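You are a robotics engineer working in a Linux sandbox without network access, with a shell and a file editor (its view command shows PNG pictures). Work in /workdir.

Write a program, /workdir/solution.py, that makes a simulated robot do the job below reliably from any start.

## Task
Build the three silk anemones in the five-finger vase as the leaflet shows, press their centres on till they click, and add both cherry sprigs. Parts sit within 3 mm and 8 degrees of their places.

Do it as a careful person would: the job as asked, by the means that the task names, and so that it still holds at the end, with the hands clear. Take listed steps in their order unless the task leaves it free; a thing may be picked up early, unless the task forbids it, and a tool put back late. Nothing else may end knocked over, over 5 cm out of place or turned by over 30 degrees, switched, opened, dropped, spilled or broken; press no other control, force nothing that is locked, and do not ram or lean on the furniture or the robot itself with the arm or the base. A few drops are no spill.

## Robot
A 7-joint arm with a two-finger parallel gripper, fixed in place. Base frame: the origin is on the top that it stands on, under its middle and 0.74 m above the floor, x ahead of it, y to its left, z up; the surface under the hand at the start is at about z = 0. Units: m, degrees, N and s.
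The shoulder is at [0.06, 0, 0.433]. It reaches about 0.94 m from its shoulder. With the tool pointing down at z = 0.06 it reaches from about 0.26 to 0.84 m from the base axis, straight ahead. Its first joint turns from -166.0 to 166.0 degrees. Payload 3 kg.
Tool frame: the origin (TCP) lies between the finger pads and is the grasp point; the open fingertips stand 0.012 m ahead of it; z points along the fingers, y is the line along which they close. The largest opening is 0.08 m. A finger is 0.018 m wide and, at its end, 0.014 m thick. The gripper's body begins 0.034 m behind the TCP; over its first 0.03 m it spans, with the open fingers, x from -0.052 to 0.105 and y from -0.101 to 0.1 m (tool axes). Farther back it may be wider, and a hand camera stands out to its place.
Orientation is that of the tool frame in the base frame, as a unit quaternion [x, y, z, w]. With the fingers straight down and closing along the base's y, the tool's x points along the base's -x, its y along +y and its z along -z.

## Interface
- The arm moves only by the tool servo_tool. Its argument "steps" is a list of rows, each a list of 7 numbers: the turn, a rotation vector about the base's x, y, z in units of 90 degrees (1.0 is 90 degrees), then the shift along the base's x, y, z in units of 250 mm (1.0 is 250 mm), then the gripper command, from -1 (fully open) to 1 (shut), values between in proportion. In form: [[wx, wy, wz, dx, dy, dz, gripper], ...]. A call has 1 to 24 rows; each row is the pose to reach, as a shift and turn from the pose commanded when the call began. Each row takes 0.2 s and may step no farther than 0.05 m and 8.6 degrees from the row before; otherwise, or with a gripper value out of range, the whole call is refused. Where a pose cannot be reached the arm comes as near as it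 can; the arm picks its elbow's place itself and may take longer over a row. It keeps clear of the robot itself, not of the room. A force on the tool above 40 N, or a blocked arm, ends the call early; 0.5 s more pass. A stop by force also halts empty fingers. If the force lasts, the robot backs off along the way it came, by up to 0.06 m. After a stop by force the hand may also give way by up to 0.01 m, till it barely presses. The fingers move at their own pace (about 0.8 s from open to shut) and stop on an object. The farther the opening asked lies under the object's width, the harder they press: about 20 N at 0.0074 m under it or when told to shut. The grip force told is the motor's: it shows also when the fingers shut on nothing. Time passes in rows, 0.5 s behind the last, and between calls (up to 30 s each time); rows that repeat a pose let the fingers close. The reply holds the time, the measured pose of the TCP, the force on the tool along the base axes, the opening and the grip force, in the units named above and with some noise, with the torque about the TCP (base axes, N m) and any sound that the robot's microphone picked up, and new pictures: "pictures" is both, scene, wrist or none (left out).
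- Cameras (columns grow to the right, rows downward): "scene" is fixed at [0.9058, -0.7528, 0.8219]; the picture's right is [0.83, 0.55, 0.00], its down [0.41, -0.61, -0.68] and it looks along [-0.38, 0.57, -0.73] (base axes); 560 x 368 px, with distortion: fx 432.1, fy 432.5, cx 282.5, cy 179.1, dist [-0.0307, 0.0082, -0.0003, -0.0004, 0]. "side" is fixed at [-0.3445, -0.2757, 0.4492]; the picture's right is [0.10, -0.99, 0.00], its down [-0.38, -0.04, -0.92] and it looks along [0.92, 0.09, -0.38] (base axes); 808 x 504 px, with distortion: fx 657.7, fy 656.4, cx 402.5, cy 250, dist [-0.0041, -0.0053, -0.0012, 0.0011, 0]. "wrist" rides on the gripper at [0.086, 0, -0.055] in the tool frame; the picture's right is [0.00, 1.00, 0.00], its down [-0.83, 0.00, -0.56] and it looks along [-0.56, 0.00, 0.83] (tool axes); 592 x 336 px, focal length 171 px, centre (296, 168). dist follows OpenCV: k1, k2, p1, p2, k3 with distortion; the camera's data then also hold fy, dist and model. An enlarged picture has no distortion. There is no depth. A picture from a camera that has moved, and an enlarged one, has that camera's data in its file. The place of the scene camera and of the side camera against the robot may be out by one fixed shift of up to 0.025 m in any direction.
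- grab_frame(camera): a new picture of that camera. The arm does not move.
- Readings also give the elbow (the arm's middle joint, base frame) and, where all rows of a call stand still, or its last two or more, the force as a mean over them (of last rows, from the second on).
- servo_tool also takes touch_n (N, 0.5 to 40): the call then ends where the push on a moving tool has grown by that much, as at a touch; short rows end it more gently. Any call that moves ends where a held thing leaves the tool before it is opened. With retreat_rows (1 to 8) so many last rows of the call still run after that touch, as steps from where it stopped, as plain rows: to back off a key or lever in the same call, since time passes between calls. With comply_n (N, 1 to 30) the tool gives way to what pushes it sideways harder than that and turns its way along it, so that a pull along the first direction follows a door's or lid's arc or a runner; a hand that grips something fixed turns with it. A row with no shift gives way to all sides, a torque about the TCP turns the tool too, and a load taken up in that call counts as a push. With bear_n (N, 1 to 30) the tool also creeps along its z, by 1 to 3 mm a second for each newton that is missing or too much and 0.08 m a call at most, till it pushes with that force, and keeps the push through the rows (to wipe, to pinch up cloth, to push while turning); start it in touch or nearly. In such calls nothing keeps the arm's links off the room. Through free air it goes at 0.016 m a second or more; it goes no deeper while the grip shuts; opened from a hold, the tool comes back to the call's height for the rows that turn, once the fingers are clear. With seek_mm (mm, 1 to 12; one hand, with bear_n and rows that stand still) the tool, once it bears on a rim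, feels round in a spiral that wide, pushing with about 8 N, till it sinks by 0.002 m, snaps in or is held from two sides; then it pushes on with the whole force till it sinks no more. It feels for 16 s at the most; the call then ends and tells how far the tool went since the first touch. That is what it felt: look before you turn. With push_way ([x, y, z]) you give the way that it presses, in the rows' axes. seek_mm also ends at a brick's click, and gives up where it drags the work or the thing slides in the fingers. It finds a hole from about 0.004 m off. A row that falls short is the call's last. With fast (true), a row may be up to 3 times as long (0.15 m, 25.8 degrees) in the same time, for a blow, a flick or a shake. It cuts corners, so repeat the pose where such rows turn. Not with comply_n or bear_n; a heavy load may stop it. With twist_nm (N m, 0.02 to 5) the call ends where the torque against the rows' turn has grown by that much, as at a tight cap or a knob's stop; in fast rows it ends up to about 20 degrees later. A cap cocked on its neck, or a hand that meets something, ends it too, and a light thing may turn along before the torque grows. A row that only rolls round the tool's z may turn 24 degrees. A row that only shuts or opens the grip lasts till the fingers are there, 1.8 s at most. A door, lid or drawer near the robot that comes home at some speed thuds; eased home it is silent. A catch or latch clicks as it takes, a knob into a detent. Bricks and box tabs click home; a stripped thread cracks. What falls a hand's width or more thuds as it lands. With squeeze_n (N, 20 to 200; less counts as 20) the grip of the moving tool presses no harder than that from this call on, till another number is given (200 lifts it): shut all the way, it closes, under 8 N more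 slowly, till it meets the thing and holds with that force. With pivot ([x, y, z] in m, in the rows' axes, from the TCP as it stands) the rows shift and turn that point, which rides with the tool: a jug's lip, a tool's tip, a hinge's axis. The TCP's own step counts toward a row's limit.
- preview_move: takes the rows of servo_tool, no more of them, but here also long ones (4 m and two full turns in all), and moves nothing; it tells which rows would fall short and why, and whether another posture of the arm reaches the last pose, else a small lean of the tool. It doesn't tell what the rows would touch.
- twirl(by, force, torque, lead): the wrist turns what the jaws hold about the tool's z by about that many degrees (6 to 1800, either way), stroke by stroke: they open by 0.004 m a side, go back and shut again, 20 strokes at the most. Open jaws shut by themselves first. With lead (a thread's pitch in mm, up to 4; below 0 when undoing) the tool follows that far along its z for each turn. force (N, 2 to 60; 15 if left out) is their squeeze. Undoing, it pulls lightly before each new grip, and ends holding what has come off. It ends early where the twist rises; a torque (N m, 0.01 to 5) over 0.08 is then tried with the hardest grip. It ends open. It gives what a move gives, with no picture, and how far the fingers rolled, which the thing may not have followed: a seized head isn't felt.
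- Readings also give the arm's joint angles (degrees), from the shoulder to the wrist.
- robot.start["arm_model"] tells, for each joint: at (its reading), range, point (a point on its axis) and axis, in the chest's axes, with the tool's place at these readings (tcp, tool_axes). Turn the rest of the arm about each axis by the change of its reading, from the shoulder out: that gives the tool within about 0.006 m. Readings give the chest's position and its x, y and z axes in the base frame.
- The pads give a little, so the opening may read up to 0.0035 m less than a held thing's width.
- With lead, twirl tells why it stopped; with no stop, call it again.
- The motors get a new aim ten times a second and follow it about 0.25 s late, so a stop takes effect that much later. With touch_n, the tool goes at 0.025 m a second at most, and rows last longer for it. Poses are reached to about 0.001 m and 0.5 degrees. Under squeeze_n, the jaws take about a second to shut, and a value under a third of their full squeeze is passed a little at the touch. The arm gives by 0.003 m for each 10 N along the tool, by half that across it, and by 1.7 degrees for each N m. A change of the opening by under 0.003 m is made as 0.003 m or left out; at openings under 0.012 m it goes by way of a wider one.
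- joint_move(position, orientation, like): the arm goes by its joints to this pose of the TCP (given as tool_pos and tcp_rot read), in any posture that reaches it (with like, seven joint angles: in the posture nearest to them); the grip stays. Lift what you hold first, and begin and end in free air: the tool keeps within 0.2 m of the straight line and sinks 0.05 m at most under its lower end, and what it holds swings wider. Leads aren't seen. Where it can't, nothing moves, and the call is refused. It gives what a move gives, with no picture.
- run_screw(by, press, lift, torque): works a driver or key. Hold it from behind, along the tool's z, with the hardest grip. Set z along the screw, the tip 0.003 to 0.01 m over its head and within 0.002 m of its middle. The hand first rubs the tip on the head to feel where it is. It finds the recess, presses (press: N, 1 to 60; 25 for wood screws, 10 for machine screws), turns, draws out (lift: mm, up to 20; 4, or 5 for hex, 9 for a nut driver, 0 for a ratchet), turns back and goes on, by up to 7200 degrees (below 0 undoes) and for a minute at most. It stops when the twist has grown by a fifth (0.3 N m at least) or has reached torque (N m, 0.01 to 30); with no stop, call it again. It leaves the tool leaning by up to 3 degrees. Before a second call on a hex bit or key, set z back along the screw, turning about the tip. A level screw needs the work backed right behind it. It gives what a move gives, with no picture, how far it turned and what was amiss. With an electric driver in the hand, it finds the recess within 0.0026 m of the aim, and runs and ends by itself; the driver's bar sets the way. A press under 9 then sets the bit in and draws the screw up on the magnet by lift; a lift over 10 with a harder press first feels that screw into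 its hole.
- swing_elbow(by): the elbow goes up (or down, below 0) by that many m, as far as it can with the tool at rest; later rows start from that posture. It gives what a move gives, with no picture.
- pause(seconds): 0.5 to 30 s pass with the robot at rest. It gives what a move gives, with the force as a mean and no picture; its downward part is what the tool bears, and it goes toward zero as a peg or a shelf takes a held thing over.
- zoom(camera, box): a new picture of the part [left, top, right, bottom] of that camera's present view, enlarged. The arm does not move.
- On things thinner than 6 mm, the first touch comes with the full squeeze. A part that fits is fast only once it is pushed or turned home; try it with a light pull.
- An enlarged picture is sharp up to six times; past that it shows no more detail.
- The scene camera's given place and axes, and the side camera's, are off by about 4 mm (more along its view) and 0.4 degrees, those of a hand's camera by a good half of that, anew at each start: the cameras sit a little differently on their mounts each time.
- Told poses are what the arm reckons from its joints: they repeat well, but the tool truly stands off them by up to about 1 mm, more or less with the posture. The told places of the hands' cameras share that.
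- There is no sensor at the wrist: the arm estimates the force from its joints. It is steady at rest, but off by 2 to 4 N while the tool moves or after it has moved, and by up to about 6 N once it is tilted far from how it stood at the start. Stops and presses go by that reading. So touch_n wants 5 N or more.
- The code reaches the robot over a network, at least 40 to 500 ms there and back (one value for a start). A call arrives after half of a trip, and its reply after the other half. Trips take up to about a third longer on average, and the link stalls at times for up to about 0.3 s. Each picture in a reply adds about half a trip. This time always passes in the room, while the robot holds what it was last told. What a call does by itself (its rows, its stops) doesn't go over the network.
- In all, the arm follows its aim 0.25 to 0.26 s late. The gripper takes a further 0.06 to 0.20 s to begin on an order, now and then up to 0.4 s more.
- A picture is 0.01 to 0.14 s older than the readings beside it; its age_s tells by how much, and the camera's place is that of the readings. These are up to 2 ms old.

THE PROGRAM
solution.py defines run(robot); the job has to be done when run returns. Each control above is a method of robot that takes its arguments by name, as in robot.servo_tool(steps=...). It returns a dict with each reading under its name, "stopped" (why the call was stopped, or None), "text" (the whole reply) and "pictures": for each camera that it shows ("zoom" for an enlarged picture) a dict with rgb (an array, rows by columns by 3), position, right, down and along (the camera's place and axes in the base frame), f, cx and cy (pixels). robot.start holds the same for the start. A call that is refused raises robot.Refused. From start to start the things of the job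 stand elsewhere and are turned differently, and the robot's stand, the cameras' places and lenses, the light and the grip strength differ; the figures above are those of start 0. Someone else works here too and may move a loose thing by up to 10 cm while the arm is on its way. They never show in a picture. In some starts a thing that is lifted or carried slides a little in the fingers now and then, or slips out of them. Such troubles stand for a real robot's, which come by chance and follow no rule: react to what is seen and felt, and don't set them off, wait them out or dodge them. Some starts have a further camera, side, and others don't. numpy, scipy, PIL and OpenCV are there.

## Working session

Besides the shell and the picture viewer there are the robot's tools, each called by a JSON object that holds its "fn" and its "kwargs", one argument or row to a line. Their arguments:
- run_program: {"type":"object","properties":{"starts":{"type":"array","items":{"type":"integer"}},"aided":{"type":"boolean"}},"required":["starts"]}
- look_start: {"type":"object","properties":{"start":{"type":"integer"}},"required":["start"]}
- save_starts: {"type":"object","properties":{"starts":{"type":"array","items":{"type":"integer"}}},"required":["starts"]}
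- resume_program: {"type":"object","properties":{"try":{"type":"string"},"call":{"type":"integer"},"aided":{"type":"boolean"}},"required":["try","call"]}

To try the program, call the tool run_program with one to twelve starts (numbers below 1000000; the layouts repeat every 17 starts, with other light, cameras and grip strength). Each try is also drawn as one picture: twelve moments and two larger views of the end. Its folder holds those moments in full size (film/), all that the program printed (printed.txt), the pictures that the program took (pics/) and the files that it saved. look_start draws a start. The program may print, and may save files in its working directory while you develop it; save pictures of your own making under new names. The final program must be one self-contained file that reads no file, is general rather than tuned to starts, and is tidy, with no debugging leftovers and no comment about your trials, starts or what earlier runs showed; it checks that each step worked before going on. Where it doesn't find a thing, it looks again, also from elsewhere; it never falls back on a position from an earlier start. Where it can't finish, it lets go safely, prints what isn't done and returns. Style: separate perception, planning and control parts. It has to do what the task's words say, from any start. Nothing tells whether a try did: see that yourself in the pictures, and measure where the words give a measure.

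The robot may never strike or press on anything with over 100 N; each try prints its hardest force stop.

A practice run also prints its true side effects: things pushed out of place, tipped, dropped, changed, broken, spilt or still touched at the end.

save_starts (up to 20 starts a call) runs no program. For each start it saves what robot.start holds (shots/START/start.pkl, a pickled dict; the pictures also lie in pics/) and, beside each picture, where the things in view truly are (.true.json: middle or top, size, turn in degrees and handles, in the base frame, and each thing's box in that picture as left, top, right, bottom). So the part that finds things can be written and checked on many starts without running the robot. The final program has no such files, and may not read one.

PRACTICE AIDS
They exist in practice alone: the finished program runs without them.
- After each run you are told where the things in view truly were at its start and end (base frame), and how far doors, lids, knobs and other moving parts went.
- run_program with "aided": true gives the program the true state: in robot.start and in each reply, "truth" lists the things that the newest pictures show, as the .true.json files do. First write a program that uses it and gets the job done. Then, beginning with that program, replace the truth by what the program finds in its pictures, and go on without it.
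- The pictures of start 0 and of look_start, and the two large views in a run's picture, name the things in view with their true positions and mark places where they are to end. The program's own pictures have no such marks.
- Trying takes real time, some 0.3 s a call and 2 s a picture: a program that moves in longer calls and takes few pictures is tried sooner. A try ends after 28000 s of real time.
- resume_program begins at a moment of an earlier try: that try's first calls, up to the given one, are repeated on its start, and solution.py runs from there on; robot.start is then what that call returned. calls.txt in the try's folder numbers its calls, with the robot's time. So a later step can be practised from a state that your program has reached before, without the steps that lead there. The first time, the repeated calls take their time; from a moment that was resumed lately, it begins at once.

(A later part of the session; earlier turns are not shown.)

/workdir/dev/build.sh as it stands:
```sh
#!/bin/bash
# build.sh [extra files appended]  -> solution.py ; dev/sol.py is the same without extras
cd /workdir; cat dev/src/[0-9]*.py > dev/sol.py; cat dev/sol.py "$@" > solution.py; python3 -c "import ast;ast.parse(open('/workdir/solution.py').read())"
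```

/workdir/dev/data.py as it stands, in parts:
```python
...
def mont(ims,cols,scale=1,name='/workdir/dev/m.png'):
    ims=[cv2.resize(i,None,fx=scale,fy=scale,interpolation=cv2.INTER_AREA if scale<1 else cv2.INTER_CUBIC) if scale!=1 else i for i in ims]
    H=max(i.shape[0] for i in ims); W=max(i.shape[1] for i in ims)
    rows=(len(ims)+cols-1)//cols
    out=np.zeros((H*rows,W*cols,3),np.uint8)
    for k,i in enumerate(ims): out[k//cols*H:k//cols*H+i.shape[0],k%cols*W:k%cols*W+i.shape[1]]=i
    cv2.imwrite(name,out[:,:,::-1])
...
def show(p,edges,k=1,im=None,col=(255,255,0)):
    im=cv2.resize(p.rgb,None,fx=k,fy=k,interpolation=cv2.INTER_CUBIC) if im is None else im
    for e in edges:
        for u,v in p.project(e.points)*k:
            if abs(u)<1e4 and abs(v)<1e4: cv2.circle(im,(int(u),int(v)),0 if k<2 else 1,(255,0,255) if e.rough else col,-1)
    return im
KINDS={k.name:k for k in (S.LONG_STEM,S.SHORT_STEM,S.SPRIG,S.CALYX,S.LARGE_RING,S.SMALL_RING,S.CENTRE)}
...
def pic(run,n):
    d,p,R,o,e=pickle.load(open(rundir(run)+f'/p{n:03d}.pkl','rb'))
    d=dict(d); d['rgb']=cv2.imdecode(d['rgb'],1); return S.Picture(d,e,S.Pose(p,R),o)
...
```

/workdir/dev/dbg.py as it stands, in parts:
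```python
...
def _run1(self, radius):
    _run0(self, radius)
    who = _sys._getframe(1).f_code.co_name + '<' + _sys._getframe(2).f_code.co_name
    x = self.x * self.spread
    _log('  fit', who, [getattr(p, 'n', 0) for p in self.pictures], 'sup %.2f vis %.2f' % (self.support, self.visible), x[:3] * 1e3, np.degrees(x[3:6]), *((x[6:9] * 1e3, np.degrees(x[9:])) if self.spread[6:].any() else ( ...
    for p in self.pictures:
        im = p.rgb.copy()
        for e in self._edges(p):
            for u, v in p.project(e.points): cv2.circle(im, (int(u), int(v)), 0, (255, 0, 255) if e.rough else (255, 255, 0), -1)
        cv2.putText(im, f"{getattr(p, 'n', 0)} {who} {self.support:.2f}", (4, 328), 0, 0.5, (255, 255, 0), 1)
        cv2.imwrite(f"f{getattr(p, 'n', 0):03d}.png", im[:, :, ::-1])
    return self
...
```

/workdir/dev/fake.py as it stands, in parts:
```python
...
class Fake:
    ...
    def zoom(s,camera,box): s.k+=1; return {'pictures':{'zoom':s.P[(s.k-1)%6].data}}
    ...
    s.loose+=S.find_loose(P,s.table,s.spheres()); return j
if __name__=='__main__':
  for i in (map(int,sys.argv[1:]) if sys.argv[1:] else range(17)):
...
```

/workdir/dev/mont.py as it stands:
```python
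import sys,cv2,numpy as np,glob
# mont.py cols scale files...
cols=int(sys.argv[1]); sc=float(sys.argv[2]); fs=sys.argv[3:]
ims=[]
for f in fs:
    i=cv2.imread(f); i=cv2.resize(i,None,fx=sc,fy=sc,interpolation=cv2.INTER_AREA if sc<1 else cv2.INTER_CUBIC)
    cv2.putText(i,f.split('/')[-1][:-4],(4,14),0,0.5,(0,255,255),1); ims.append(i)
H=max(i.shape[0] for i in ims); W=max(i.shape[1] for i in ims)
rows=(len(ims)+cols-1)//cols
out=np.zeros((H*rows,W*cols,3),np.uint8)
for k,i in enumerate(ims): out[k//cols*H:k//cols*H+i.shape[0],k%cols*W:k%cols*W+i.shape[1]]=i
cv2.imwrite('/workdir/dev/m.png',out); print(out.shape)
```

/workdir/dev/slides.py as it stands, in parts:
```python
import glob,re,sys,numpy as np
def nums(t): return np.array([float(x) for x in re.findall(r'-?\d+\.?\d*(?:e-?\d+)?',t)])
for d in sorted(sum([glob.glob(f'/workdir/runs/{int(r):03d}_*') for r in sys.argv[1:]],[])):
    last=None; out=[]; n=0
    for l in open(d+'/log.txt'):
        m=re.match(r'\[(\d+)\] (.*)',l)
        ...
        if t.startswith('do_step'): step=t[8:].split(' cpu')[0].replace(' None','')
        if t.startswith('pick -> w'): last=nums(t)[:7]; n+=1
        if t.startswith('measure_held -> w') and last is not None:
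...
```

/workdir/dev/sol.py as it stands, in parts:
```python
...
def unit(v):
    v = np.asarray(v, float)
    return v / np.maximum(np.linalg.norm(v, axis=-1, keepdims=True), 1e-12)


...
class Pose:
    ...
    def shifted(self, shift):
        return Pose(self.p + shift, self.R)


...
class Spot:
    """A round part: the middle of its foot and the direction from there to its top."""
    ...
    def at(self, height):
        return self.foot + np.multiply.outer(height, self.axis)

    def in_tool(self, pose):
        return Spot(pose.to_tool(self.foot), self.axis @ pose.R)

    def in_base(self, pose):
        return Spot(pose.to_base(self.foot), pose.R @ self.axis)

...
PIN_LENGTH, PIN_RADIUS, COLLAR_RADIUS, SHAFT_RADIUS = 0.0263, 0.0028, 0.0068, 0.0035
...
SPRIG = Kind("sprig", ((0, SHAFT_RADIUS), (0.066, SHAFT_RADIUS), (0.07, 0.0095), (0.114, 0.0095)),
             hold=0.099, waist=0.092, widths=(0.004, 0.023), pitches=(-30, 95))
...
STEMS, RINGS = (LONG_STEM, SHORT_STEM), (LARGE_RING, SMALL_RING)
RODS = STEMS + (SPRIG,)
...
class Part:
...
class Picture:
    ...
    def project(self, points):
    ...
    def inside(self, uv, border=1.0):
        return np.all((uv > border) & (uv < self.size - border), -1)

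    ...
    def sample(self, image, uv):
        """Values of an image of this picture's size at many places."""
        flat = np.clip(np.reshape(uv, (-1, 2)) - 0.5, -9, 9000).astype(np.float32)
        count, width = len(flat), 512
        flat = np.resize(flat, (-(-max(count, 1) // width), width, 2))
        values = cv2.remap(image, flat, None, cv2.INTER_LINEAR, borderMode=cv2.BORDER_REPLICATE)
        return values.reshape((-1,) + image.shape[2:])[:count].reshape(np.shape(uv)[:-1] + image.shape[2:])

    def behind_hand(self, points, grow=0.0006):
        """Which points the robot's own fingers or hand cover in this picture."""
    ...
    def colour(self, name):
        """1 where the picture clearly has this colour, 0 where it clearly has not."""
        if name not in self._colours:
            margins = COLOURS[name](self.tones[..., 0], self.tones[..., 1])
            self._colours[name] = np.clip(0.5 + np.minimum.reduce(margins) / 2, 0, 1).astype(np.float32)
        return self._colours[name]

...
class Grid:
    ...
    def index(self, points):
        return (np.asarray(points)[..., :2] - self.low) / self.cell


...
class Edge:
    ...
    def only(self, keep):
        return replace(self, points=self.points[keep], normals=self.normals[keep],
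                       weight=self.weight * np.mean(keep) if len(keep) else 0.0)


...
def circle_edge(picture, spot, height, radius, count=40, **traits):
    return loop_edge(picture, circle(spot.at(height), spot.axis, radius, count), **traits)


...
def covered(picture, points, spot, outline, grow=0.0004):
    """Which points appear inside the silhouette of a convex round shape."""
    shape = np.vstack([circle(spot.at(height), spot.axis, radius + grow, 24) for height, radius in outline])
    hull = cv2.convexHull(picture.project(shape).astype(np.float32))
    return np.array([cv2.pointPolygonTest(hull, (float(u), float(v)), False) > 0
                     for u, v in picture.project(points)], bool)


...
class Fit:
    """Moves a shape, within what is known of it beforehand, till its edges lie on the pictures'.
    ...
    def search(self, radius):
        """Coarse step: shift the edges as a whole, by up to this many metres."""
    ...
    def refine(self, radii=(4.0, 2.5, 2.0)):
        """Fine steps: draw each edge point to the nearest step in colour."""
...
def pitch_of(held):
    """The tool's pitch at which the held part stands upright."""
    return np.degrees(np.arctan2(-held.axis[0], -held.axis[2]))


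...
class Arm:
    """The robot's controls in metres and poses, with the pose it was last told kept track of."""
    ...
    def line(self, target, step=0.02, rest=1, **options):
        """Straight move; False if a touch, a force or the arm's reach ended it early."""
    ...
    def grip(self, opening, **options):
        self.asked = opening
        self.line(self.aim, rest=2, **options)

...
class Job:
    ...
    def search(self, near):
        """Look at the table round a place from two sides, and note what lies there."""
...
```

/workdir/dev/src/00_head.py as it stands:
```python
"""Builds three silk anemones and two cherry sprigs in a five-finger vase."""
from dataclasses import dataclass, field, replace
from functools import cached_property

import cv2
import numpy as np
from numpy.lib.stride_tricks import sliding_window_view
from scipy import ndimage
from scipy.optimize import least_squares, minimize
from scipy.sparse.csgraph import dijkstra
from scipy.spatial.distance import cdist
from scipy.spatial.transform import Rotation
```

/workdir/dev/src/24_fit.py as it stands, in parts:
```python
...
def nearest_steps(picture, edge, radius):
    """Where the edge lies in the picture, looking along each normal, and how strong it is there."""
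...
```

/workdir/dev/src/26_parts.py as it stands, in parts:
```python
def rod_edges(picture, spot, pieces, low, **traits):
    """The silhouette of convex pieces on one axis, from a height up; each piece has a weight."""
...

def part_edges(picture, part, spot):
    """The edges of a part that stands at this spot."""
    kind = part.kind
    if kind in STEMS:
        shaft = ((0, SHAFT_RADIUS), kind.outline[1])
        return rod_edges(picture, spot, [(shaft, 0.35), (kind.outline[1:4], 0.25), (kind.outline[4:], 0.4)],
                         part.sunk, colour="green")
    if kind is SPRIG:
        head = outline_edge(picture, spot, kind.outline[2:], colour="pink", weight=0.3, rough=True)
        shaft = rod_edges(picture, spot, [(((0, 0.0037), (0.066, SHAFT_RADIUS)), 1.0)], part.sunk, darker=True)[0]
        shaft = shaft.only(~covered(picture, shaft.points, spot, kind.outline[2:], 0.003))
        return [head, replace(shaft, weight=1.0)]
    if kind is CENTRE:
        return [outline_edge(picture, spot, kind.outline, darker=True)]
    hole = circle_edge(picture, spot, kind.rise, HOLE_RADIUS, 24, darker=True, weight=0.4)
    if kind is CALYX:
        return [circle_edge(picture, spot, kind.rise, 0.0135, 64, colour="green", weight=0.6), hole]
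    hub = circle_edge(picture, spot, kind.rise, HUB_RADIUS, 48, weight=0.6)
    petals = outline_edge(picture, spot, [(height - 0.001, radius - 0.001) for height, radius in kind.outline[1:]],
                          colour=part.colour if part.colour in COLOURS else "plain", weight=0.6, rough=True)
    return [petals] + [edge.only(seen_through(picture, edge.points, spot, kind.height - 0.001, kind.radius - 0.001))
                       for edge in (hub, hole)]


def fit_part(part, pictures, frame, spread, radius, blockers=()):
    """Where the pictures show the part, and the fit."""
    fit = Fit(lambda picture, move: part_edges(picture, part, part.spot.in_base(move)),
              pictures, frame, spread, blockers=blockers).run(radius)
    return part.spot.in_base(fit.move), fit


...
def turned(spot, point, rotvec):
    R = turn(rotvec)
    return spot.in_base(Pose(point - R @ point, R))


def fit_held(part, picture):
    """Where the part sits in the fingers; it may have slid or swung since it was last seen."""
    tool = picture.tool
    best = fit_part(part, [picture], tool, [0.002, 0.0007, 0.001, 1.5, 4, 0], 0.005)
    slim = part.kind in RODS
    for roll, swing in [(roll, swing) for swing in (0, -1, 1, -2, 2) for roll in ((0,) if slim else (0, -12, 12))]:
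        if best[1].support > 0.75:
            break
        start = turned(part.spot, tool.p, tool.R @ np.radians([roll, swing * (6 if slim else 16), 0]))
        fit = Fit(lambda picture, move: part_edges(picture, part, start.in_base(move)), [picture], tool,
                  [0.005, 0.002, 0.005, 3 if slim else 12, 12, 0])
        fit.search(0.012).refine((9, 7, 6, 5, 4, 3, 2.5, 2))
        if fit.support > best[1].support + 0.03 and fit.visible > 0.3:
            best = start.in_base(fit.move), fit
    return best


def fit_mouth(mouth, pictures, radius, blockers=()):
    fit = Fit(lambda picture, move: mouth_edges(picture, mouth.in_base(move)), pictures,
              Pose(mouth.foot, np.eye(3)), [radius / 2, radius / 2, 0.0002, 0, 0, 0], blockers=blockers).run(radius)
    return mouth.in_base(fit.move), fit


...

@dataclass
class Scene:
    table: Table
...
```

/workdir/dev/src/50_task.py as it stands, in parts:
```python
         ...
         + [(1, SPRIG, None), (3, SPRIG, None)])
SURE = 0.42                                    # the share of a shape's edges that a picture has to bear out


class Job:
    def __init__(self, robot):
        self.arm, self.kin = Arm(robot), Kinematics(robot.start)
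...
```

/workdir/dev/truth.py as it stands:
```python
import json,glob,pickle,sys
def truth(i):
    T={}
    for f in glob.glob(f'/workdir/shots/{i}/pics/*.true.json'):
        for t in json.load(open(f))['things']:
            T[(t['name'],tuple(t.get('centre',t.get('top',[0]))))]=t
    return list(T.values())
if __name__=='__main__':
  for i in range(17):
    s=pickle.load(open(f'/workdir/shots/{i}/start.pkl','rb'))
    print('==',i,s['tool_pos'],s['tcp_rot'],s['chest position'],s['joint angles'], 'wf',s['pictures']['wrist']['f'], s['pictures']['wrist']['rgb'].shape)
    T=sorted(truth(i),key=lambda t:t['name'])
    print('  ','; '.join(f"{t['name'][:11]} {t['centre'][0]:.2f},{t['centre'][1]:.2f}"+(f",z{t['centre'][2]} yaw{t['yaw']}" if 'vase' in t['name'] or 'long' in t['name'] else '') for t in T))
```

View /workdir/dev/m.png

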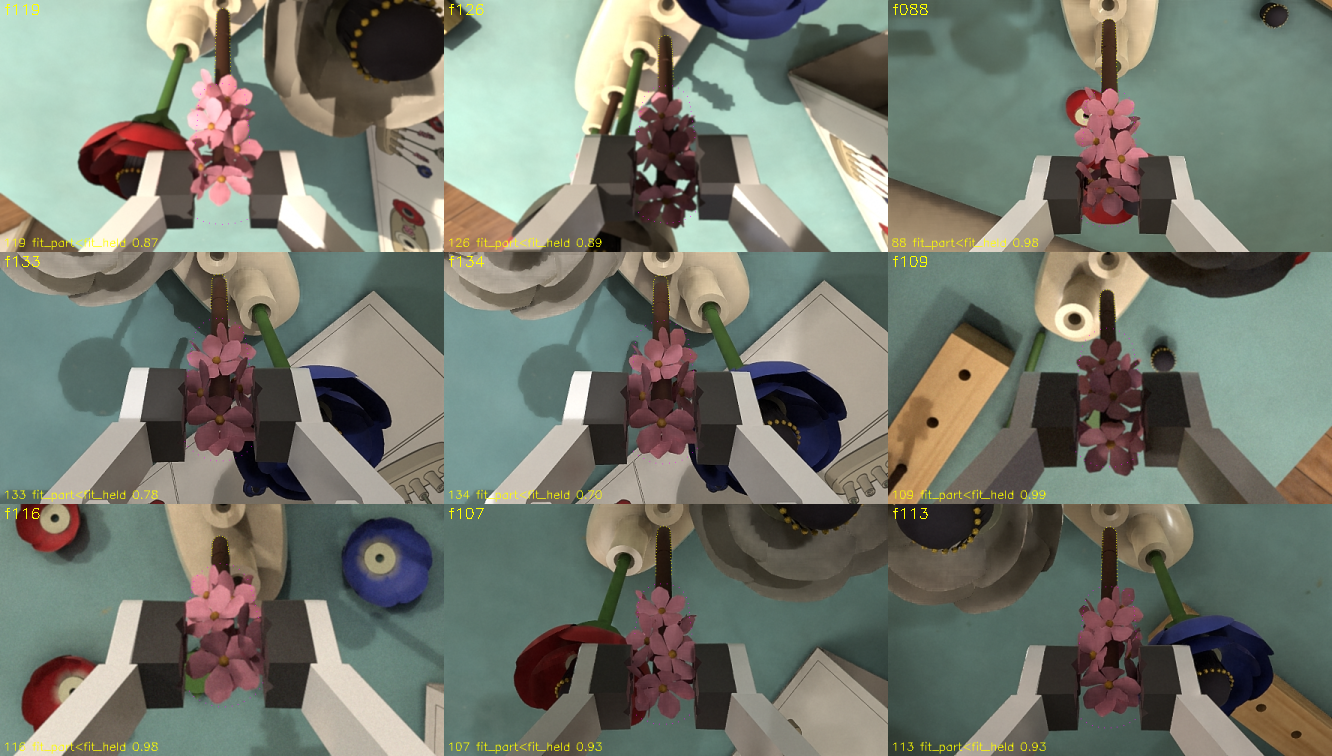

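```bash
cd /workdir && python3 - <<'EOF'
p='dev/src/26_parts.py'; s=open(p).read()
s=s.replace('''def part_edges(picture, part, spot):
    """The edges of a part that stands at this spot."""
    kind = part.kind
    if kind in STEMS:
        shaft = ((0, SHAFT_RADIUS), kind.outline[1])
        return rod_edges(picture, spot, [(shaft, 0.35), (kind.outline[1:4], 0.25), (kind.outline[4:], 0.4)],
                         part.sunk, colour="green")
''','''def foot_edges(picture, part, spot, top, **traits):
    """The end of a rod, unless it is sunk or lies behind the wider top."""
    if part.sunk:
        return []
    edge = circle_edge(picture, spot, 0.0005, SHAFT_RADIUS, 36, **traits)
    edge = replace(edge.only(edge.normals @ unit(np.subtract(*picture.project(spot.at(np.array([0, 0.01]))))) > 0.4),
                   weight=0.4)
    return [edge.only(~covered(picture, edge.points, spot, top))]


def part_edges(picture, part, spot):
    """The edges of a part that stands at this spot."""
    kind = part.kind
    if kind in STEMS:
        shaft, collar, pin = ((0, SHAFT_RADIUS), kind.outline[1]), kind.outline[1:4], kind.outline[4:]
        return (rod_edges(picture, spot, [(shaft, 0.35), (collar, 0.3), (pin, 0.35)], part.sunk, colour="green")
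                + foot_edges(picture, part, spot, collar, colour="green"))
''')
s=s.replace('''        return [head, replace(shaft, weight=1.0)]
''','''        return [head, replace(shaft, weight=0.7)] + foot_edges(picture, part, spot, kind.outline[2:], darker=True)
''')
a=s.index("def fit_held"); b=s.index("def fit_mouth")
s=s[:a]+'''def fit_held(part, picture):
    """Where the part sits in the fingers; it may have slid or swung since it was last seen."""
    tool, slim = picture.tool, part.kind in RODS
    spot, best = fit_part(part, [picture], tool, [0.001 if slim else 0.002, 0.0007, 0.001, 1.5, 4, 0], 0.005)
    if slim:
        starts = [(0, side * swing) for swing in range(0, 22, 3) for side in (1, -1)][1:]
    else:
        starts = [(roll, swing) for swing in (0, -16, 16, -32, 32) for roll in (0, -12, 12)]
    score = best.support * best.visible + 0.06
    for roll, swing in starts:
        if best.support > 0.75:
            break
        start = turned(part.spot, tool.p, tool.R @ np.radians([roll, swing, 0]))
        fit = Fit(lambda picture, move: part_edges(picture, part, start.in_base(move)), [picture], tool,
                  [0.002, 0.002, 0.004, 3, 3, 0] if slim else [0.005, 0.002, 0.005, 12, 12, 0])
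        fit.search(0.004 if slim else 0.012).refine((9, 7, 6, 5, 4, 3, 2.5, 2))
        if fit.support * fit.visible - 0.002 * abs(swing) > score:
            spot, best, score = start.in_base(fit.move), fit, fit.support * fit.visible - 0.002 * abs(swing)
    return spot, best


'''+s[b:]
open(p,'w').write(s)
EOF
dev/build.sh dev/dbg.py; cd dev; cat > held.py <<'EOF'
"""Re-fit the first in-hand picture after each pick from the pick's held pose."""
from data import *
import re,time
np.set_printoptions(precision=1,suppress=True,linewidth=200)
def nums(t): return np.array([float(x) for x in re.findall(r'-?\d+\.?\d*(?:e-?\d+)?',t)])
def cases(runs):
  for d in sorted(sum([glob.glob(f'/workdir/runs/{int(r):03d}_*') for r in runs],[])):
    last=None
    for l in open(d+'/log.txt'):
        t=l.split('] ',1)[-1].strip()
        if t.startswith('pick ') and '->' not in t: name=t[5:].split(' [')[0]
        if t.startswith('pick -> w'): last=nums(t)[:7]
        m=re.match(r'fit fit_part<fit_held \[(\d+)\]',t)
        if m and last is not None:
            kind=[k for n,k in KINDS.items() if name.endswith(n)][0]; col=name.split()[0] if kind in S.RINGS else 'green'
            yield d.split('/')[-1],int(m[1]),kind,col,S.Spot(last[1:4]/1e3,S.unit(last[4:])); last=None
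if __name__=='__main__':
  ims=[]
  for d,n,kind,col,held in cases([14,15,16]):
    if kind not in S.RODS: continue
    p=pic(d,n); part=S.Part(kind,col,held.in_base(p.tool)); t=time.time(); spot,fit=S.fit_held(part,p); h=spot.in_tool(p.tool)
    print(d,n,kind.name,round(S.pitch_of(held)),(h.foot-held.foot)*1e3,'swing %.1f'%(S.pitch_of(h)-S.pitch_of(held)),'sup %.2f vis %.2f'%(fit.support,fit.visible),'%.1fs'%(time.time()-t))
    im=show(p,S.part_edges(p,part,spot),3); u,v=(p.project(spot.foot)*3).astype(int); im=np.pad(im,((70,70),(70,70),(0,0)))[max(v,0):max(v,0)+140,u:u+140].copy(); cv2.putText(im,f"{d[4:]} {n}",(2,12),0,0.4,(255,255,0)); ims.append(im)
  mont(ims,9)
EOF
python3 held.py
```

```text
014_start3 14 long stem 10 [ 0.8 -0.7 -0.5] swing 0.6 sup 0.87 vis 0.91 0.1s
014_start3 19 short stem 0 [ 6.6 -0.7 -0.3] swing 3.6 sup 0.74 vis 0.85 0.9s
014_start3 24 short stem 20 [-0.9 -0.   0.7] swing -0.4 sup 0.81 vis 0.97 0.1s
015_start3 14 long stem 10 [ 0.9  0.2 -0.6] swing 0.5 sup 0.91 vis 0.90 0.1s
015_start3 20 short stem 0 [ 0.3 -0.6 -0.2] swing 0.4 sup 0.90 vis 0.83 0.1s
015_start3 26 short stem 0 [0.6 0.1 0.4] swing 0.2 sup 0.86 vis 0.84 0.1s
015_start4 14 long stem 0 [ 0.9 -0.6  0.3] swing 0.5 sup 0.87 vis 0.83 0.1s
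015_start4 20 short stem 0 [ 0.8 -0.3  0.3] swing 0.3 sup 0.85 vis 0.85 0.1s
015_start4 26 short stem 0 [0.3 0.1 0.5] swing 0.2 sup 0.77 vis 0.83 0.1s
015_start4 106 sprig 0 [-0.7  0.3 -0. ] swing -0.3 sup 0.94 vis 1.10 0.0s
015_start5 14 long stem 10 [0.4 0.7 0.2] swing 0.2 sup 0.86 vis 0.94 0.1s
015_start5 45 sprig 10 [ 4.7 -0.2 -1. ] swing 2.5 sup 0.92 vis 1.10 0.0s
015_start6 14 long stem -10 [0.3 0.2 0.3] swing 0.1 sup 0.81 vis 0.80 0.1s
015_start6 20 short stem 0 [ 0.6 -0.5 -0.1] swing 0.4 sup 0.89 vis 0.85 0.1s
015_start6 26 short stem 0 [-0.  -0.   0.2] swing 0.2 sup 0.88 vis 0.84 0.1s
016_start0 14 long stem 10 [ 0.1 -0.5  0.2] swing 0.0 sup 0.78 vis 0.95 0.1s
016_start0 20 short stem 20 [0.4 0.4 0.3] swing 0.2 sup 0.78 vis 0.98 0.1s
016_start0 34 short stem 20 [-1.   0.4  0.3] swing -0.3 sup 0.84 vis 0.97 0.1s
016_start0 119 sprig 0 [10.1 -0.2 -0.5] swing 5.1 sup 0.93 vis 1.10 0.0s
016_start0 126 sprig -10 [-5.8 -1.4 -1.2] swing -2.9 sup 0.93 vis 1.10 0.0s
016_start1 14 long stem 0 [-0.1 -0.2  0.2] swing 0.0 sup 0.68 vis 0.83 1.0s
016_start1 20 short stem 0 [-0.5 -2.2  0.1] swing -0.2 sup 0.89 vis 0.84 0.1s
016_start1 26 short stem 10 [ 0.2 -1.   0.3] swing 0.0 sup 0.93 vis 0.93 0.1s
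016_start1 88 sprig 0 [ 4.2  0.2 -0.2] swing 2.2 sup 0.97 vis 1.10 0.0s
016_start1 95 sprig 0 [-2.6 -0.7 -0.4] swing -1.4 sup 0.84 vis 1.10 0.0s
016_start5 18 long stem -20 [-0.2  0.3  0.2] swing -0.2 sup 0.93 vis 0.81 0.1s
016_start5 32 short stem -30 [-27.8   2.2 -25.2] swing -19.1 sup 0.77 vis 0.92 0.8s
016_start5 38 short stem -48 [ 0.4 -0.2  0.7] swing 0.0 sup 0.61 vis 0.71 0.8s
016_start5 127 sprig 0 [ 2.6 -0.5 -0. ] swing 1.4 sup 0.94 vis 1.10 0.0s
016_start5 133 sprig -20 [ 4.2  1.7 -0.7] swing 1.8 sup 0.72 vis 1.10 0.5s
016_start7 14 long stem -30 [ 0.1 -0.8 -0.2] swing 0.1 sup 0.63 vis 0.80 0.9s
016_start7 20 short stem -40 [-12.6  -0.5 -13.3] swing -9.3 sup 0.67 vis 0.76 0.8s
016_start7 109 sprig -20 [-4.9 -0.2 -2.2] swing -2.7 sup 0.97 vis 1.10 0.0s
016_start7 116 sprig -30 [-0.7 -1.  -0.8] swing -0.6 sup 0.90 vis 1.10 0.0s
016_start9 14 long stem -30 [-37.5  -0.3 -33.3] swing -19.4 sup 0.80 vis 1.00 0.8s
016_start9 20 short stem -48 [0.6 0.4 0.6] swing 0.3 sup 0.61 vis 0.86 0.8s
016_start9 26 short stem -40 [-11.4  -0.2 -11.9] swing -8.4 sup 0.67 vis 0.84 0.8s
016_start9 107 sprig -10 [ 1.9 -0.6  0.1] swing 0.9 sup 0.93 vis 1.10 0.0s
016_start9 113 sprig -10 [3.1 0.4 0.3] swing 1.6 sup 0.98 vis 1.10 0.0s
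```

View /workdir/dev/m.png

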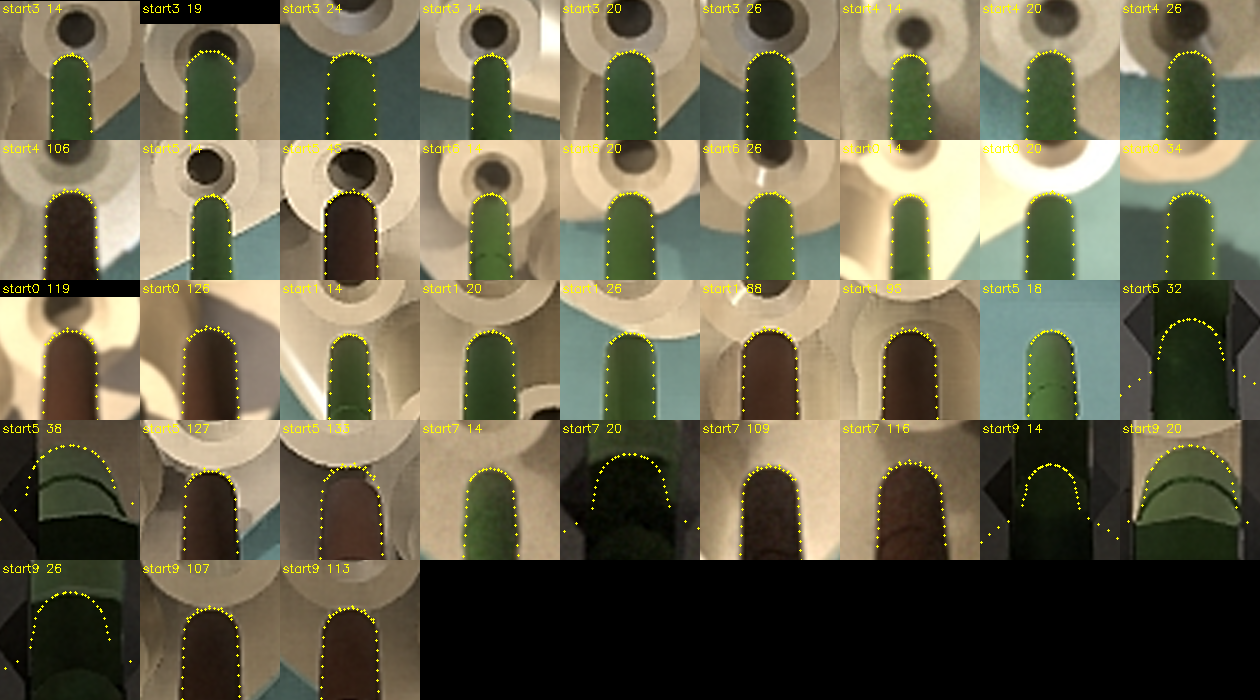

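```bash
cd /workdir && python3 - <<'EOF'
p='dev/src/26_parts.py'; s=open(p).read()
a=s.index("def foot_edges"); b=s.index("def part_edges")
s=s[:a]+'''def foot_edge(picture, kind, spot):
    """The end of a rod, as far as it shows past the rod's wider top."""
    top, traits = (kind.outline[2:], {"darker": True}) if kind is SPRIG else (kind.outline[1:], {"colour": "green"})
    edge = circle_edge(picture, spot, 0.0005, SHAFT_RADIUS, 36, **traits)
    down = unit(picture.project(spot.foot) - picture.project(spot.at(0.01)))
    edge = replace(edge.only(edge.normals @ down > 0.4), weight=0.4)
    return edge.only(~covered(picture, edge.points, spot, top) & ~picture.behind_hand(edge.points))


def foot_shows(picture, kind, spot):
    edge = foot_edge(picture, kind, spot)
    if edge.weight < 0.2 or not picture.inside(picture.project(edge.points), 3).all():
        return False
    found, strength = nearest_steps(picture, edge, 1.5)
    if edge.colour:
        strength *= 1 - picture.sample(picture.colour(edge.colour), found + 4 * edge.normals)
    return strength.mean() > 0.45


'''+s[b:]
s=s.replace('''    kind = part.kind
    if kind in STEMS:
        shaft, collar''','''    kind = part.kind
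    foot = [foot_edge(picture, kind, spot)] if kind in RODS and not part.sunk else []
    if kind in STEMS:
        shaft, collar''')
s=s.replace('''        return (rod_edges(picture, spot, [(shaft, 0.35), (collar, 0.3), (pin, 0.35)], part.sunk, colour="green")
                + foot_edges(picture, part, spot, collar, colour="green"))
''','''        return foot + rod_edges(picture, spot, [(shaft, 0.35), (collar, 0.3), (pin, 0.35)], part.sunk, colour="green")
''')
s=s.replace('''        return [head, replace(shaft, weight=0.7)] + foot_edges(picture, part, spot, kind.outline[2:], darker=True)
''','''        return foot + [head, replace(shaft, weight=0.7)]
''')
a=s.index("def fit_held"); b=s.index("def fit_mouth")
s=s[:a]+'''def fit_swung(part, picture, roll, swing, spread, radius):
    """Fit a held part, beginning with it turned between the fingers by these degrees."""
    tool = picture.tool
    start = turned(part.spot, tool.p, tool.R @ np.radians([roll, swing, 0]))
    fit = Fit(lambda picture, move: part_edges(picture, part, start.in_base(move)), [picture], tool, spread)
    fit.search(radius).refine((9, 7, 6, 5, 4, 3, 2.5, 2))
    return start.in_base(fit.move), fit


def fit_held_rod(part, picture):
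    """The nearest swing at which the rod's foot shows; where none does, its top has to tell."""
    first = fit_part(part, [picture], picture.tool, [0.001, 0.0007, 0.001, 1.5, 2, 0], 0.005)
    swung = (fit_swung(part, picture, 0, side * swing, [0.002, 0.002, 0.004, 3, 3, 0], 0.004)
             for swing in range(0, 28, 3) for side in (1, -1))
    return next(((spot, fit) for spot, fit in chain([first], swung)
                 if fit.support > SURE and foot_shows(picture, part.kind, spot)), first)


def fit_held(part, picture):
    """Where the part sits in the fingers; it may have slid or swung since it was last seen."""
    if part.kind in RODS:
        return fit_held_rod(part, picture)
    spot, best = fit_part(part, [picture], picture.tool, [0.002, 0.0007, 0.001, 1.5, 4, 0], 0.005)
    score = best.support * best.visible + 0.06
    for roll, swing in [(roll, swing) for swing in (0, -16, 16, -32, 32) for roll in (0, -12, 12)]:
        if best.support > 0.75:
            break
        other, fit = fit_swung(part, picture, roll, swing, [0.005, 0.002, 0.005, 12, 12, 0], 0.012)
        if fit.support * fit.visible - 0.002 * abs(swing) > score:
            spot, best, score = other, fit, fit.support * fit.visible - 0.002 * abs(swing)
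    return spot, best


'''+s[b:]
open(p,'w').write(s)
p='dev/src/00_head.py'; s=open(p).read()
s=s.replace("from functools import cached_property\n","from functools import cached_property\nfrom itertools import chain\n")
open(p,'w').write(s)
p='dev/src/50_task.py'; s=open(p).read()
l=[x for x in s.split('\n') if x.startswith('SURE')][0]
s=s.replace(l+'\n','')
open(p,'w').write(s)
p='dev/src/24_fit.py'; s=open(p).read()
s=s.replace('''@dataclass
class Edge''','''SURE = 0.42    # the share of a shape's edges that a picture has to bear out


@dataclass
class Edge''')
open(p,'w').write(s)
EOF
dev/build.sh dev/dbg.py; cd dev; sed -i "s/'%.1fs'%(time.time()-t))/'%.1fs'%(time.time()-t),S.foot_shows(p,kind,spot))/" held.py; python3 held.py | awk '$NF=="False" || /sprig/ || /-[234]0 /'
```

```text
015_start4 106 sprig 0 [-0.7  0.3 -0. ] swing -0.3 sup 0.94 vis 1.10 0.0s True
015_start5 45 sprig 10 [ 4.7 -0.2 -0.9] swing 2.3 sup 0.92 vis 1.10 0.0s True
016_start0 119 sprig 0 [ 9.9 -0.2 -0.2] swing 4.8 sup 0.94 vis 1.10 0.0s True
016_start0 126 sprig -10 [-5.7 -1.4 -1.3] swing -2.8 sup 0.93 vis 1.10 0.0s True
016_start1 88 sprig 0 [ 4.2  0.2 -0.1] swing 2.0 sup 0.97 vis 1.10 0.0s True
016_start1 95 sprig 0 [-2.5 -0.7 -0.4] swing -1.3 sup 0.85 vis 1.10 0.0s True
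016_start5 18 long stem -20 [-0.2  0.3  0.2] swing -0.2 sup 0.93 vis 0.81 0.1s True
016_start5 32 short stem -30 [-0.   0.8 -0.3] swing -0.1 sup 0.50 vis 0.77 0.1s True
016_start5 127 sprig 0 [ 2.6 -0.5  0. ] swing 1.3 sup 0.93 vis 1.10 0.0s True
016_start5 133 sprig -20 [3.1 2.  0.9] swing 1.5 sup 0.63 vis 1.10 0.0s True
016_start7 14 long stem -30 [ 0.2 -0.8 -0.3] swing 0.1 sup 0.65 vis 0.81 0.1s True
016_start7 20 short stem -40 [-0.6 -0.7 -0.6] swing -0.4 sup 0.46 vis 0.68 1.2s False
016_start7 109 sprig -20 [-4.9 -0.2 -2.2] swing -2.6 sup 0.99 vis 1.10 0.0s True
016_start7 116 sprig -30 [-0.6 -1.  -0.7] swing -0.5 sup 0.93 vis 1.10 0.0s True
016_start9 14 long stem -30 [0.5 0.1 0.2] swing 0.2 sup 0.59 vis 0.79 1.3s False
016_start9 26 short stem -40 [0.2 0.7 0.1] swing 0.1 sup 0.51 vis 0.64 0.1s True
016_start9 107 sprig -10 [ 1.8 -0.6  0.1] swing 0.9 sup 0.93 vis 1.10 0.0s True
016_start9 113 sprig -10 [3.1 0.5 0.4] swing 1.5 sup 0.97 vis 1.10 0.0s True
```

```bash
cd /workdir/dev; cat > t1.py <<'EOF'
from held import *
np.set_printoptions(precision=2)
for d,n,kind,col,held in cases([15,16]):
    if kind is not S.SPRIG: continue
    p=pic(d,n); part=S.Part(kind,col,held.in_base(p.tool)); spot,fit=S.fit_held(part,p)
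    side=p.tool.R[:,1]; pts=spot.at(np.linspace(0.002,0.04,30))[:,None]+np.linspace(-0.0025,0.0025,5)[:,None]*side
    t=p.sample(p.tones,p.project(pts)).reshape(-1,3)
    print(d,n,np.percentile(t[:,0],[5,50,95]),np.percentile(t[:,1],[5,50,95]),np.exp(np.percentile(t[:,2],[5,50,95])).round())
EOF
python3 t1.py; python3 mont.py 2 1 ../runs/016_start9/f014.png ../runs/016_start9/f020.png
```

```text
015_start4 106 [-0.44 -0.38 -0.27] [-0.41 -0.33 -0.26] [37. 47. 52.]
015_start5 45 [-0.42 -0.39 -0.29] [-0.31 -0.26 -0.2 ] [46. 59. 73.]
016_start0 119 [-0.41 -0.38 -0.3 ] [-0.34 -0.31 -0.26] [ 58.  88. 100.]
016_start0 126 [-0.38 -0.34 -0.23] [-0.37 -0.31 -0.27] [43. 62. 95.]
016_start1 88 [-0.41 -0.37 -0.33] [-0.31 -0.28 -0.23] [67. 73. 78.]
016_start1 95 [-0.4  -0.38 -0.3 ] [-0.38 -0.34 -0.29] [50. 55. 71.]
016_start5 127 [-0.41 -0.36 -0.28] [-0.37 -0.31 -0.26] [35. 48. 65.]
016_start5 133 [-0.43 -0.38 -0.29] [-0.31 -0.27 -0.2 ] [70. 77. 80.]
016_start7 109 [-0.33 -0.26 -0.2 ] [-0.33 -0.24 -0.18] [38. 44. 54.]
016_start7 116 [-0.45 -0.39 -0.3 ] [-0.41 -0.33 -0.25] [39. 55. 71.]
016_start9 107 [-0.44 -0.39 -0.28] [-0.38 -0.33 -0.25] [33. 39. 44.]
016_start9 113 [-0.5  -0.45 -0.37] [-0.4  -0.35 -0.27] [42. 50. 54.]
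(336, 1184, 3)
```

View /workdir/dev/m.png

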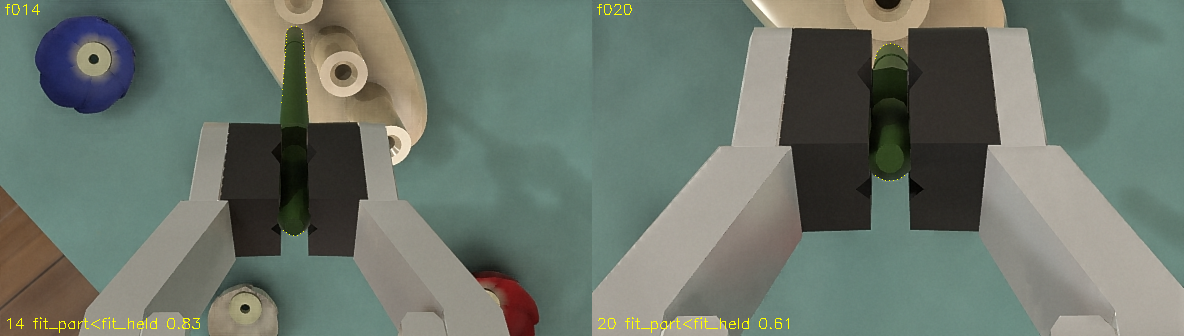

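```bash
cd /workdir && sed -n '/do_step 0 small/,/do_step 4 small/p;/do_step 0 centre/,/do_step 4 centre/p' runs/016_start1/log.txt | grep -v "fit_held" | cut -c1-170; python3 dev/mont.py 3 0.7 runs/016_start1/f0{59,60,61,62,71,72,73,76,77}.png
```

```text
[202] do_step 0 small ring red cpu 42
[202] pick red small ring [375.16  49.02   0.  ] pitch -0 cost 0.05 q [  8.  30.   1. 162.   3. -12. -44.]
[206]   fit fit_part<measure [57] sup 0.98 vis 1.00 [-1.22 -2.88  0.07] [0. 0. 0.]
[209]   fit fit_part<measure [58] sup 0.93 vis 0.93 [-0.25  0.06  0.09] [0. 0. 0.]
[212] pick -> w 43.6 held [-0.4   0.26 21.54] [ 0.  0. -1.]
[216] measure_held -> w 43.2 held [-0.13 -0.5  21.48] [-0.01  0.01 -1.  ] q [-30.  34.   0. 103.   9.  58. -36.]
[217]   fit fit_pin<measure_entry [60] sup 0.54 vis 1.26 [ 0.33  0.98 -0.01] [ 0.56 -0.06  0.  ]
[219] DEPTH red small ring 0 6.1 6.0
[220] INHAND [ 0.2  -0.    0.27] 0.2 0.87
[223]   fit fit_on_pin<place [62] sup 0.15 vis 0.55 [0.01 0.09 4.29] [-0.24 -0.98  0.  ]
[223] SEAT red small ring 4.29 1.0 0.15
[223] do_step 4 small ring blue cpu 46
[247] do_step 0 centre None cpu 51
[247] pick centre [664.3   48.98   0.  ] pitch 10 cost 0.08 q [  5.  45.  -0. 117.  -4.   8.   8.]
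[251]   fit fit_part<measure [69] sup 0.81 vis 1.00 [-1.99 -1.16 -0.01] [0. 0. 0.]
[254]   fit fit_part<measure [70] sup 0.70 vis 1.00 [-0.19  0.03 -0.02] [0. 0. 0.]
[258] pick -> w 15.2 held [ 4.21 -0.21 22.34] [-0.18 -0.   -0.98]
[262] measure_held -> w 15.2 held [ 4.    0.15 22.44] [-0.13  0.03 -0.99] q [-30.  30.   2. 111.   4.  45.  27.]
[263]   fit fit_pin<measure_entry [72] sup 0.33 vis 1.26 [-0.62  0.05 -0.03] [-0.02 -0.11  0.  ]
[265]    ~ stopped in row 3: TOUCH F [2.6 1.7 0.1]
[265] DEPTH centre 0 -2.0 3.8
[266] INHAND [-2.37  7.49  5.92] 27.1 0.46
[270] measure_held -> w 15.2 held [ 4.53  0.6  22.06] [-0.13  0.01 -0.99] q [-29.  33.  -0. 104.   2.  56.  91.]
[271]   fit fit_pin<measure_entry [75] sup 0.52 vis 1.27 [ 0.91 -0.26 -0.03] [-0.01  0.31  0.  ]
[273] DEPTH centre 0 3.8 3.8
[274] INHAND [0.17 4.75 4.67] 22.8 0.4
[276]    ~ heard: thud F [ 0.  -1.1 -0.7]
[277]   fit fit_on_pin<place [77] sup 0.01 vis 1.00 [ 0.02  0.03 -6.64] [-0.51  0.91  0.  ]
[277] SEAT centre -6.64 1.0 0.01
[281]    ~ stopped in row 8: TOUCH F [0.8 0.  1.9]
[281] PRESS 12 -5.21
[282] PRESS 16 -5.59
[283] PRESS 20 -5.6
[284] PRESS 25 -5.6
[286]   fit fit_on_pin<press [78] sup 0.06 vis 1.00 [ 0.08 -0.   -3.88] [0.15 1.99 0.  ]
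[286] SEAT pressed -3.88
[286] do_step 4 centre None cpu 56
(705, 1242, 3)
```

View /workdir/dev/m.png

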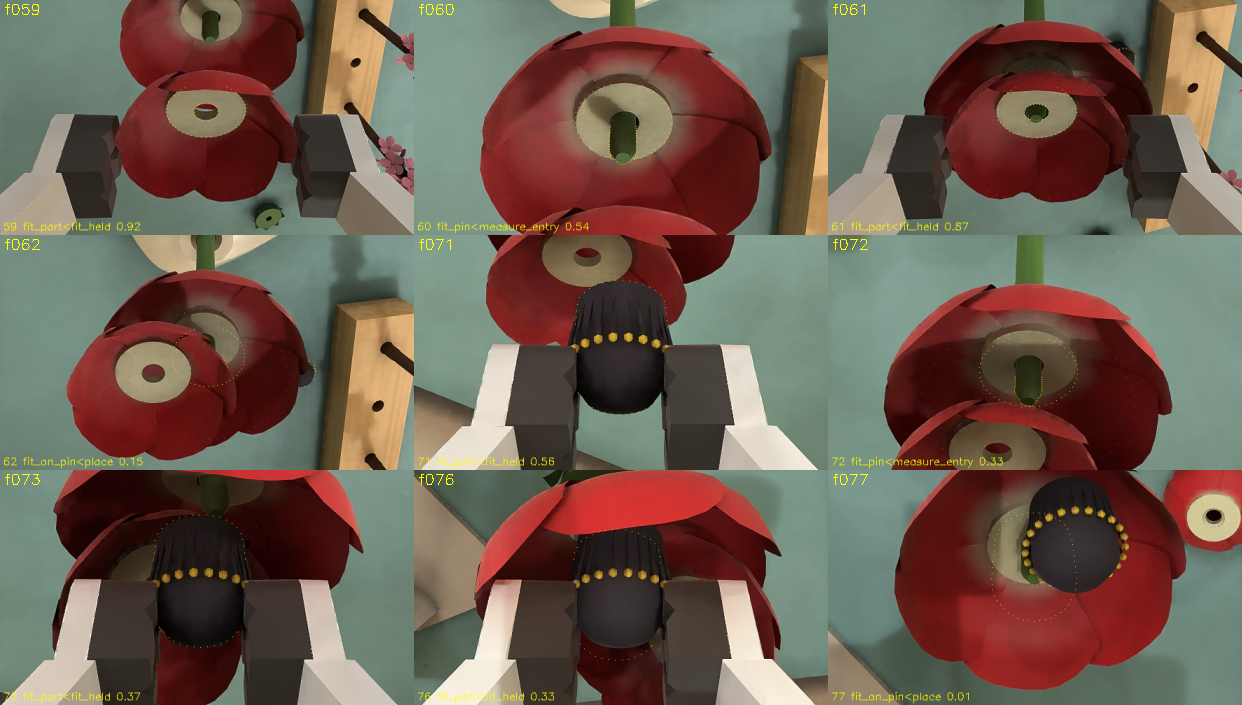

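```bash
cd /workdir && sed -n '215,226p' runs/016_start1/calls.txt | cut -c1-200; cat > dev/exp.py <<'EOF'


def run(robot):
    arm = Arm(robot); arm.asked = 0.0
    w = arm.opening; ims = []
    def shot():
        ims.append(cv2.resize(np.asarray(robot.zoom(camera="wrist", box=[196, 60, 396, 173.5])["pictures"]["zoom"]["rgb"]), None, fx=0.7, fy=0.7))
        print(round(arm.opening * 1e3, 1), arm.force)
    shot()
    for d in (0.003, 0.006, 0.009, 0.018):
        arm.grip(w + d); shot()
    arm.line(arm.aim.shifted(-arm.pose.R[:, 2] * 0.02)); shot()
    cv2.imwrite("exp.png", np.vstack([np.hstack(ims[:3]), np.hstack(ims[3:])])[:, :, ::-1])
EOF
dev/build.sh dev/exp.py
```

```text
215 319.2 s joint_move
216 319.3 s zoom
217 319.6 s zoom
218 321.1 s servo_tool
219 322.5 s servo_tool
220 322.6 s zoom
221 324.4 s servo_tool
222 326.1 s servo_tool
223 326.2 s zoom
224 331.2 s servo_tool
225 334.3 s joint_move
226 336.4 s joint_move
```

{"fn": "resume_program", "kwargs": {
  "try": "016_start1",
  "call": 220,
  "aided": true
}}

```text
start 1: the program crashed; ended at 323 s after 0 calls; force stops 0; side effects: fl red inner is still touched; picture: runs/017_start1/film.png
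truly, at the start (base frame, m): five-finger vase middle [0.527, -0.178, 0.04], turned 122.0 degrees; short flower stem middle [0.84, -0.119, 0.065], turned 180.0 degrees; calyx middle [0.826, -0.023, 0.005], turned 94.0 degrees; large petal ring middle [0.206, -0.119, 0.009], turned 138.0 degrees; small petal ring middle [0.374, 0.047, 0.008], turned 127.0 degrees; long flower stem middle [0.708, -0.119, 0.083], turned 180.0 degrees; calyx middle [0.82, -0.178, 0.005], turned 41.0 degrees; large petal ring middle [0.197, 0.006, 0.009], turned -102.0 degrees; small petal ring middle [0.552, 0.063, 0.008], turned -147.0 degrees; short flower stem middle [0.796, -0.119, 0.065], turned 180.0 degrees; calyx middle [0.562, -0.024, 0.005], turned -31.0 degrees; large petal ring middle [0.327, -0.071, 0.009], turned -178.0 degrees; small petal ring middle [0.291, 0.007, 0.008], turned -23.0 degrees; cherry blossom sprig middle [0.664, -0.119, 0.063], turned 180.0 degrees; cherry blossom sprig middle [0.752, -0.119, 0.063], turned 180.0 degrees; flower centre middle [0.783, 0.046, 0.01], turned -27.0 degrees
truly, at the end (base frame, m): five-finger vase middle [0.527, -0.178, 0.04], turned 122.0 degrees; short flower stem middle [0.478, -0.1, 0.106], turned -164.0 degrees; calyx middle [0.473, -0.09, 0.142], turned 104.0 degrees; large petal ring middle [0.584, -0.269, 0.156], turned -124.0 degrees; small petal ring middle [0.585, -0.271, 0.164], turned 75.0 degrees; long flower stem middle [0.527, -0.178, 0.126], turned 131.0 degrees; calyx middle [0.896, -0.176, 0.005], turned 38.0 degrees; large petal ring middle [0.197, 0.006, 0.009], turned -102.0 degrees; small petal ring middle [0.552, 0.063, 0.008], turned -147.0 degrees; short flower stem middle [0.576, -0.257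, 0.106], turned 126.0 degrees; calyx middle [0.582, -0.267, 0.142], turned -51.0 degrees; large petal ring middle [0.471, -0.087, 0.156], turned 130.0 degrees; small petal ring middle [0.291, 0.007, 0.008], turned -23.0 degrees; cherry blossom sprig middle [0.664, -0.119, 0.063], turned -180.0 degrees; cherry blossom sprig middle [0.752, -0.119, 0.063], turned -180.0 degrees; flower centre middle [0.783, 0.046, 0.01], turned -27.0 degrees
Traceback (most recent call last):
  File "solution.py", line 2195, in run
    arm = Arm(robot); arm.asked = 0.0
  File "solution.py", line 1676, in __init__
    self.lens = Picture(robot.start["pictures"]["wrist"])
                        ~~~~~~~~~~~~~~~~~~~~~~~^^^^^^^^^
KeyError: 'wrist'
```

```bash
cd /workdir && cat > dev/shim.py <<'EOF'


class _Shim:
    """A resumed robot whose start holds a wrist picture."""
    def __init__(s, r):
        s.r, s.start = r, dict(r.start)
        s.start["pictures"] = {c: r.grab_frame(camera=c)["pictures"][c] for c in ("scene", "wrist")}
    def __getattr__(s, n): return getattr(s.r, n)
EOF
sed -i 's/    arm = Arm(robot); arm.asked/    arm = Arm(_Shim(robot)); arm.asked/' dev/exp.py; dev/build.sh dev/shim.py dev/exp.py
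```

```text
(no output)
```

{"fn": "resume_program", "kwargs": {
  "try": "016_start1",
  "call": 220,
  "aided": true
}}

```text
start 1: the program ran to its end; ended at 331 s after 13 calls; force stops 0; side effects: none; picture: runs/018_start1/film.png
truly, at the start (base frame, m): five-finger vase middle [0.527, -0.178, 0.04], turned 122.0 degrees; short flower stem middle [0.84, -0.119, 0.065], turned 180.0 degrees; calyx middle [0.826, -0.023, 0.005], turned 94.0 degrees; large petal ring middle [0.206, -0.119, 0.009], turned 138.0 degrees; small petal ring middle [0.374, 0.047, 0.008], turned 127.0 degrees; long flower stem middle [0.708, -0.119, 0.083], turned 180.0 degrees; calyx middle [0.82, -0.178, 0.005], turned 41.0 degrees; large petal ring middle [0.197, 0.006, 0.009], turned -102.0 degrees; small petal ring middle [0.552, 0.063, 0.008], turned -147.0 degrees; short flower stem middle [0.796, -0.119, 0.065], turned 180.0 degrees; calyx middle [0.562, -0.024, 0.005], turned -31.0 degrees; large petal ring middle [0.327, -0.071, 0.009], turned -178.0 degrees; small petal ring middle [0.291, 0.007, 0.008], turned -23.0 degrees; cherry blossom sprig middle [0.664, -0.119, 0.063], turned 180.0 degrees; cherry blossom sprig middle [0.752, -0.119, 0.063], turned 180.0 degrees; flower centre middle [0.783, 0.046, 0.01], turned -27.0 degrees
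truly, at the end (base frame, m): five-finger vase middle [0.527, -0.178, 0.04], turned 122.0 degrees; short flower stem middle [0.478, -0.1, 0.106], turned -164.0 degrees; calyx middle [0.473, -0.09, 0.142], turned 104.0 degrees; large petal ring middle [0.584, -0.269, 0.156], turned -124.0 degrees; small petal ring middle [0.584, -0.271, 0.158], turned 75.0 degrees; long flower stem middle [0.527, -0.178, 0.126], turned 131.0 degrees; calyx middle [0.896, -0.176, 0.005], turned 38.0 degrees; large petal ring middle [0.197, 0.006, 0.009], turned -102.0 degrees; small petal ring middle [0.552, 0.063, 0.008], turned -147.0 degrees; short flower stem middle [0.576, -0.257, 0.106], turned 126.0 degrees; calyx middle [0.582, -0.267, 0.142], turned -51.0 degrees; large petal ring middle [0.471, -0.087, 0.156], turned 130.0 degrees; small petal ring middle [0.291, 0.007, 0.008], turned -23.0 degrees; cherry blossom sprig middle [0.664, -0.119, 0.063], turned -180.0 degrees; cherry blossom sprig middle [0.752, -0.119, 0.063], turned -180.0 degrees; flower centre middle [0.783, 0.046, 0.01], turned -27.0 degrees
43.2 [ 0.4  0.3 -0.9]
46.4 [ 0.2 -0.1 -1.1]
49.2 [ 0.2  0.1 -0.9]
52.4 [ 0.2  0.1 -1. ]
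61.2 [ 0.3  0.1 -0.9]
61.2 [ 0.3  0.1 -0.8]
```

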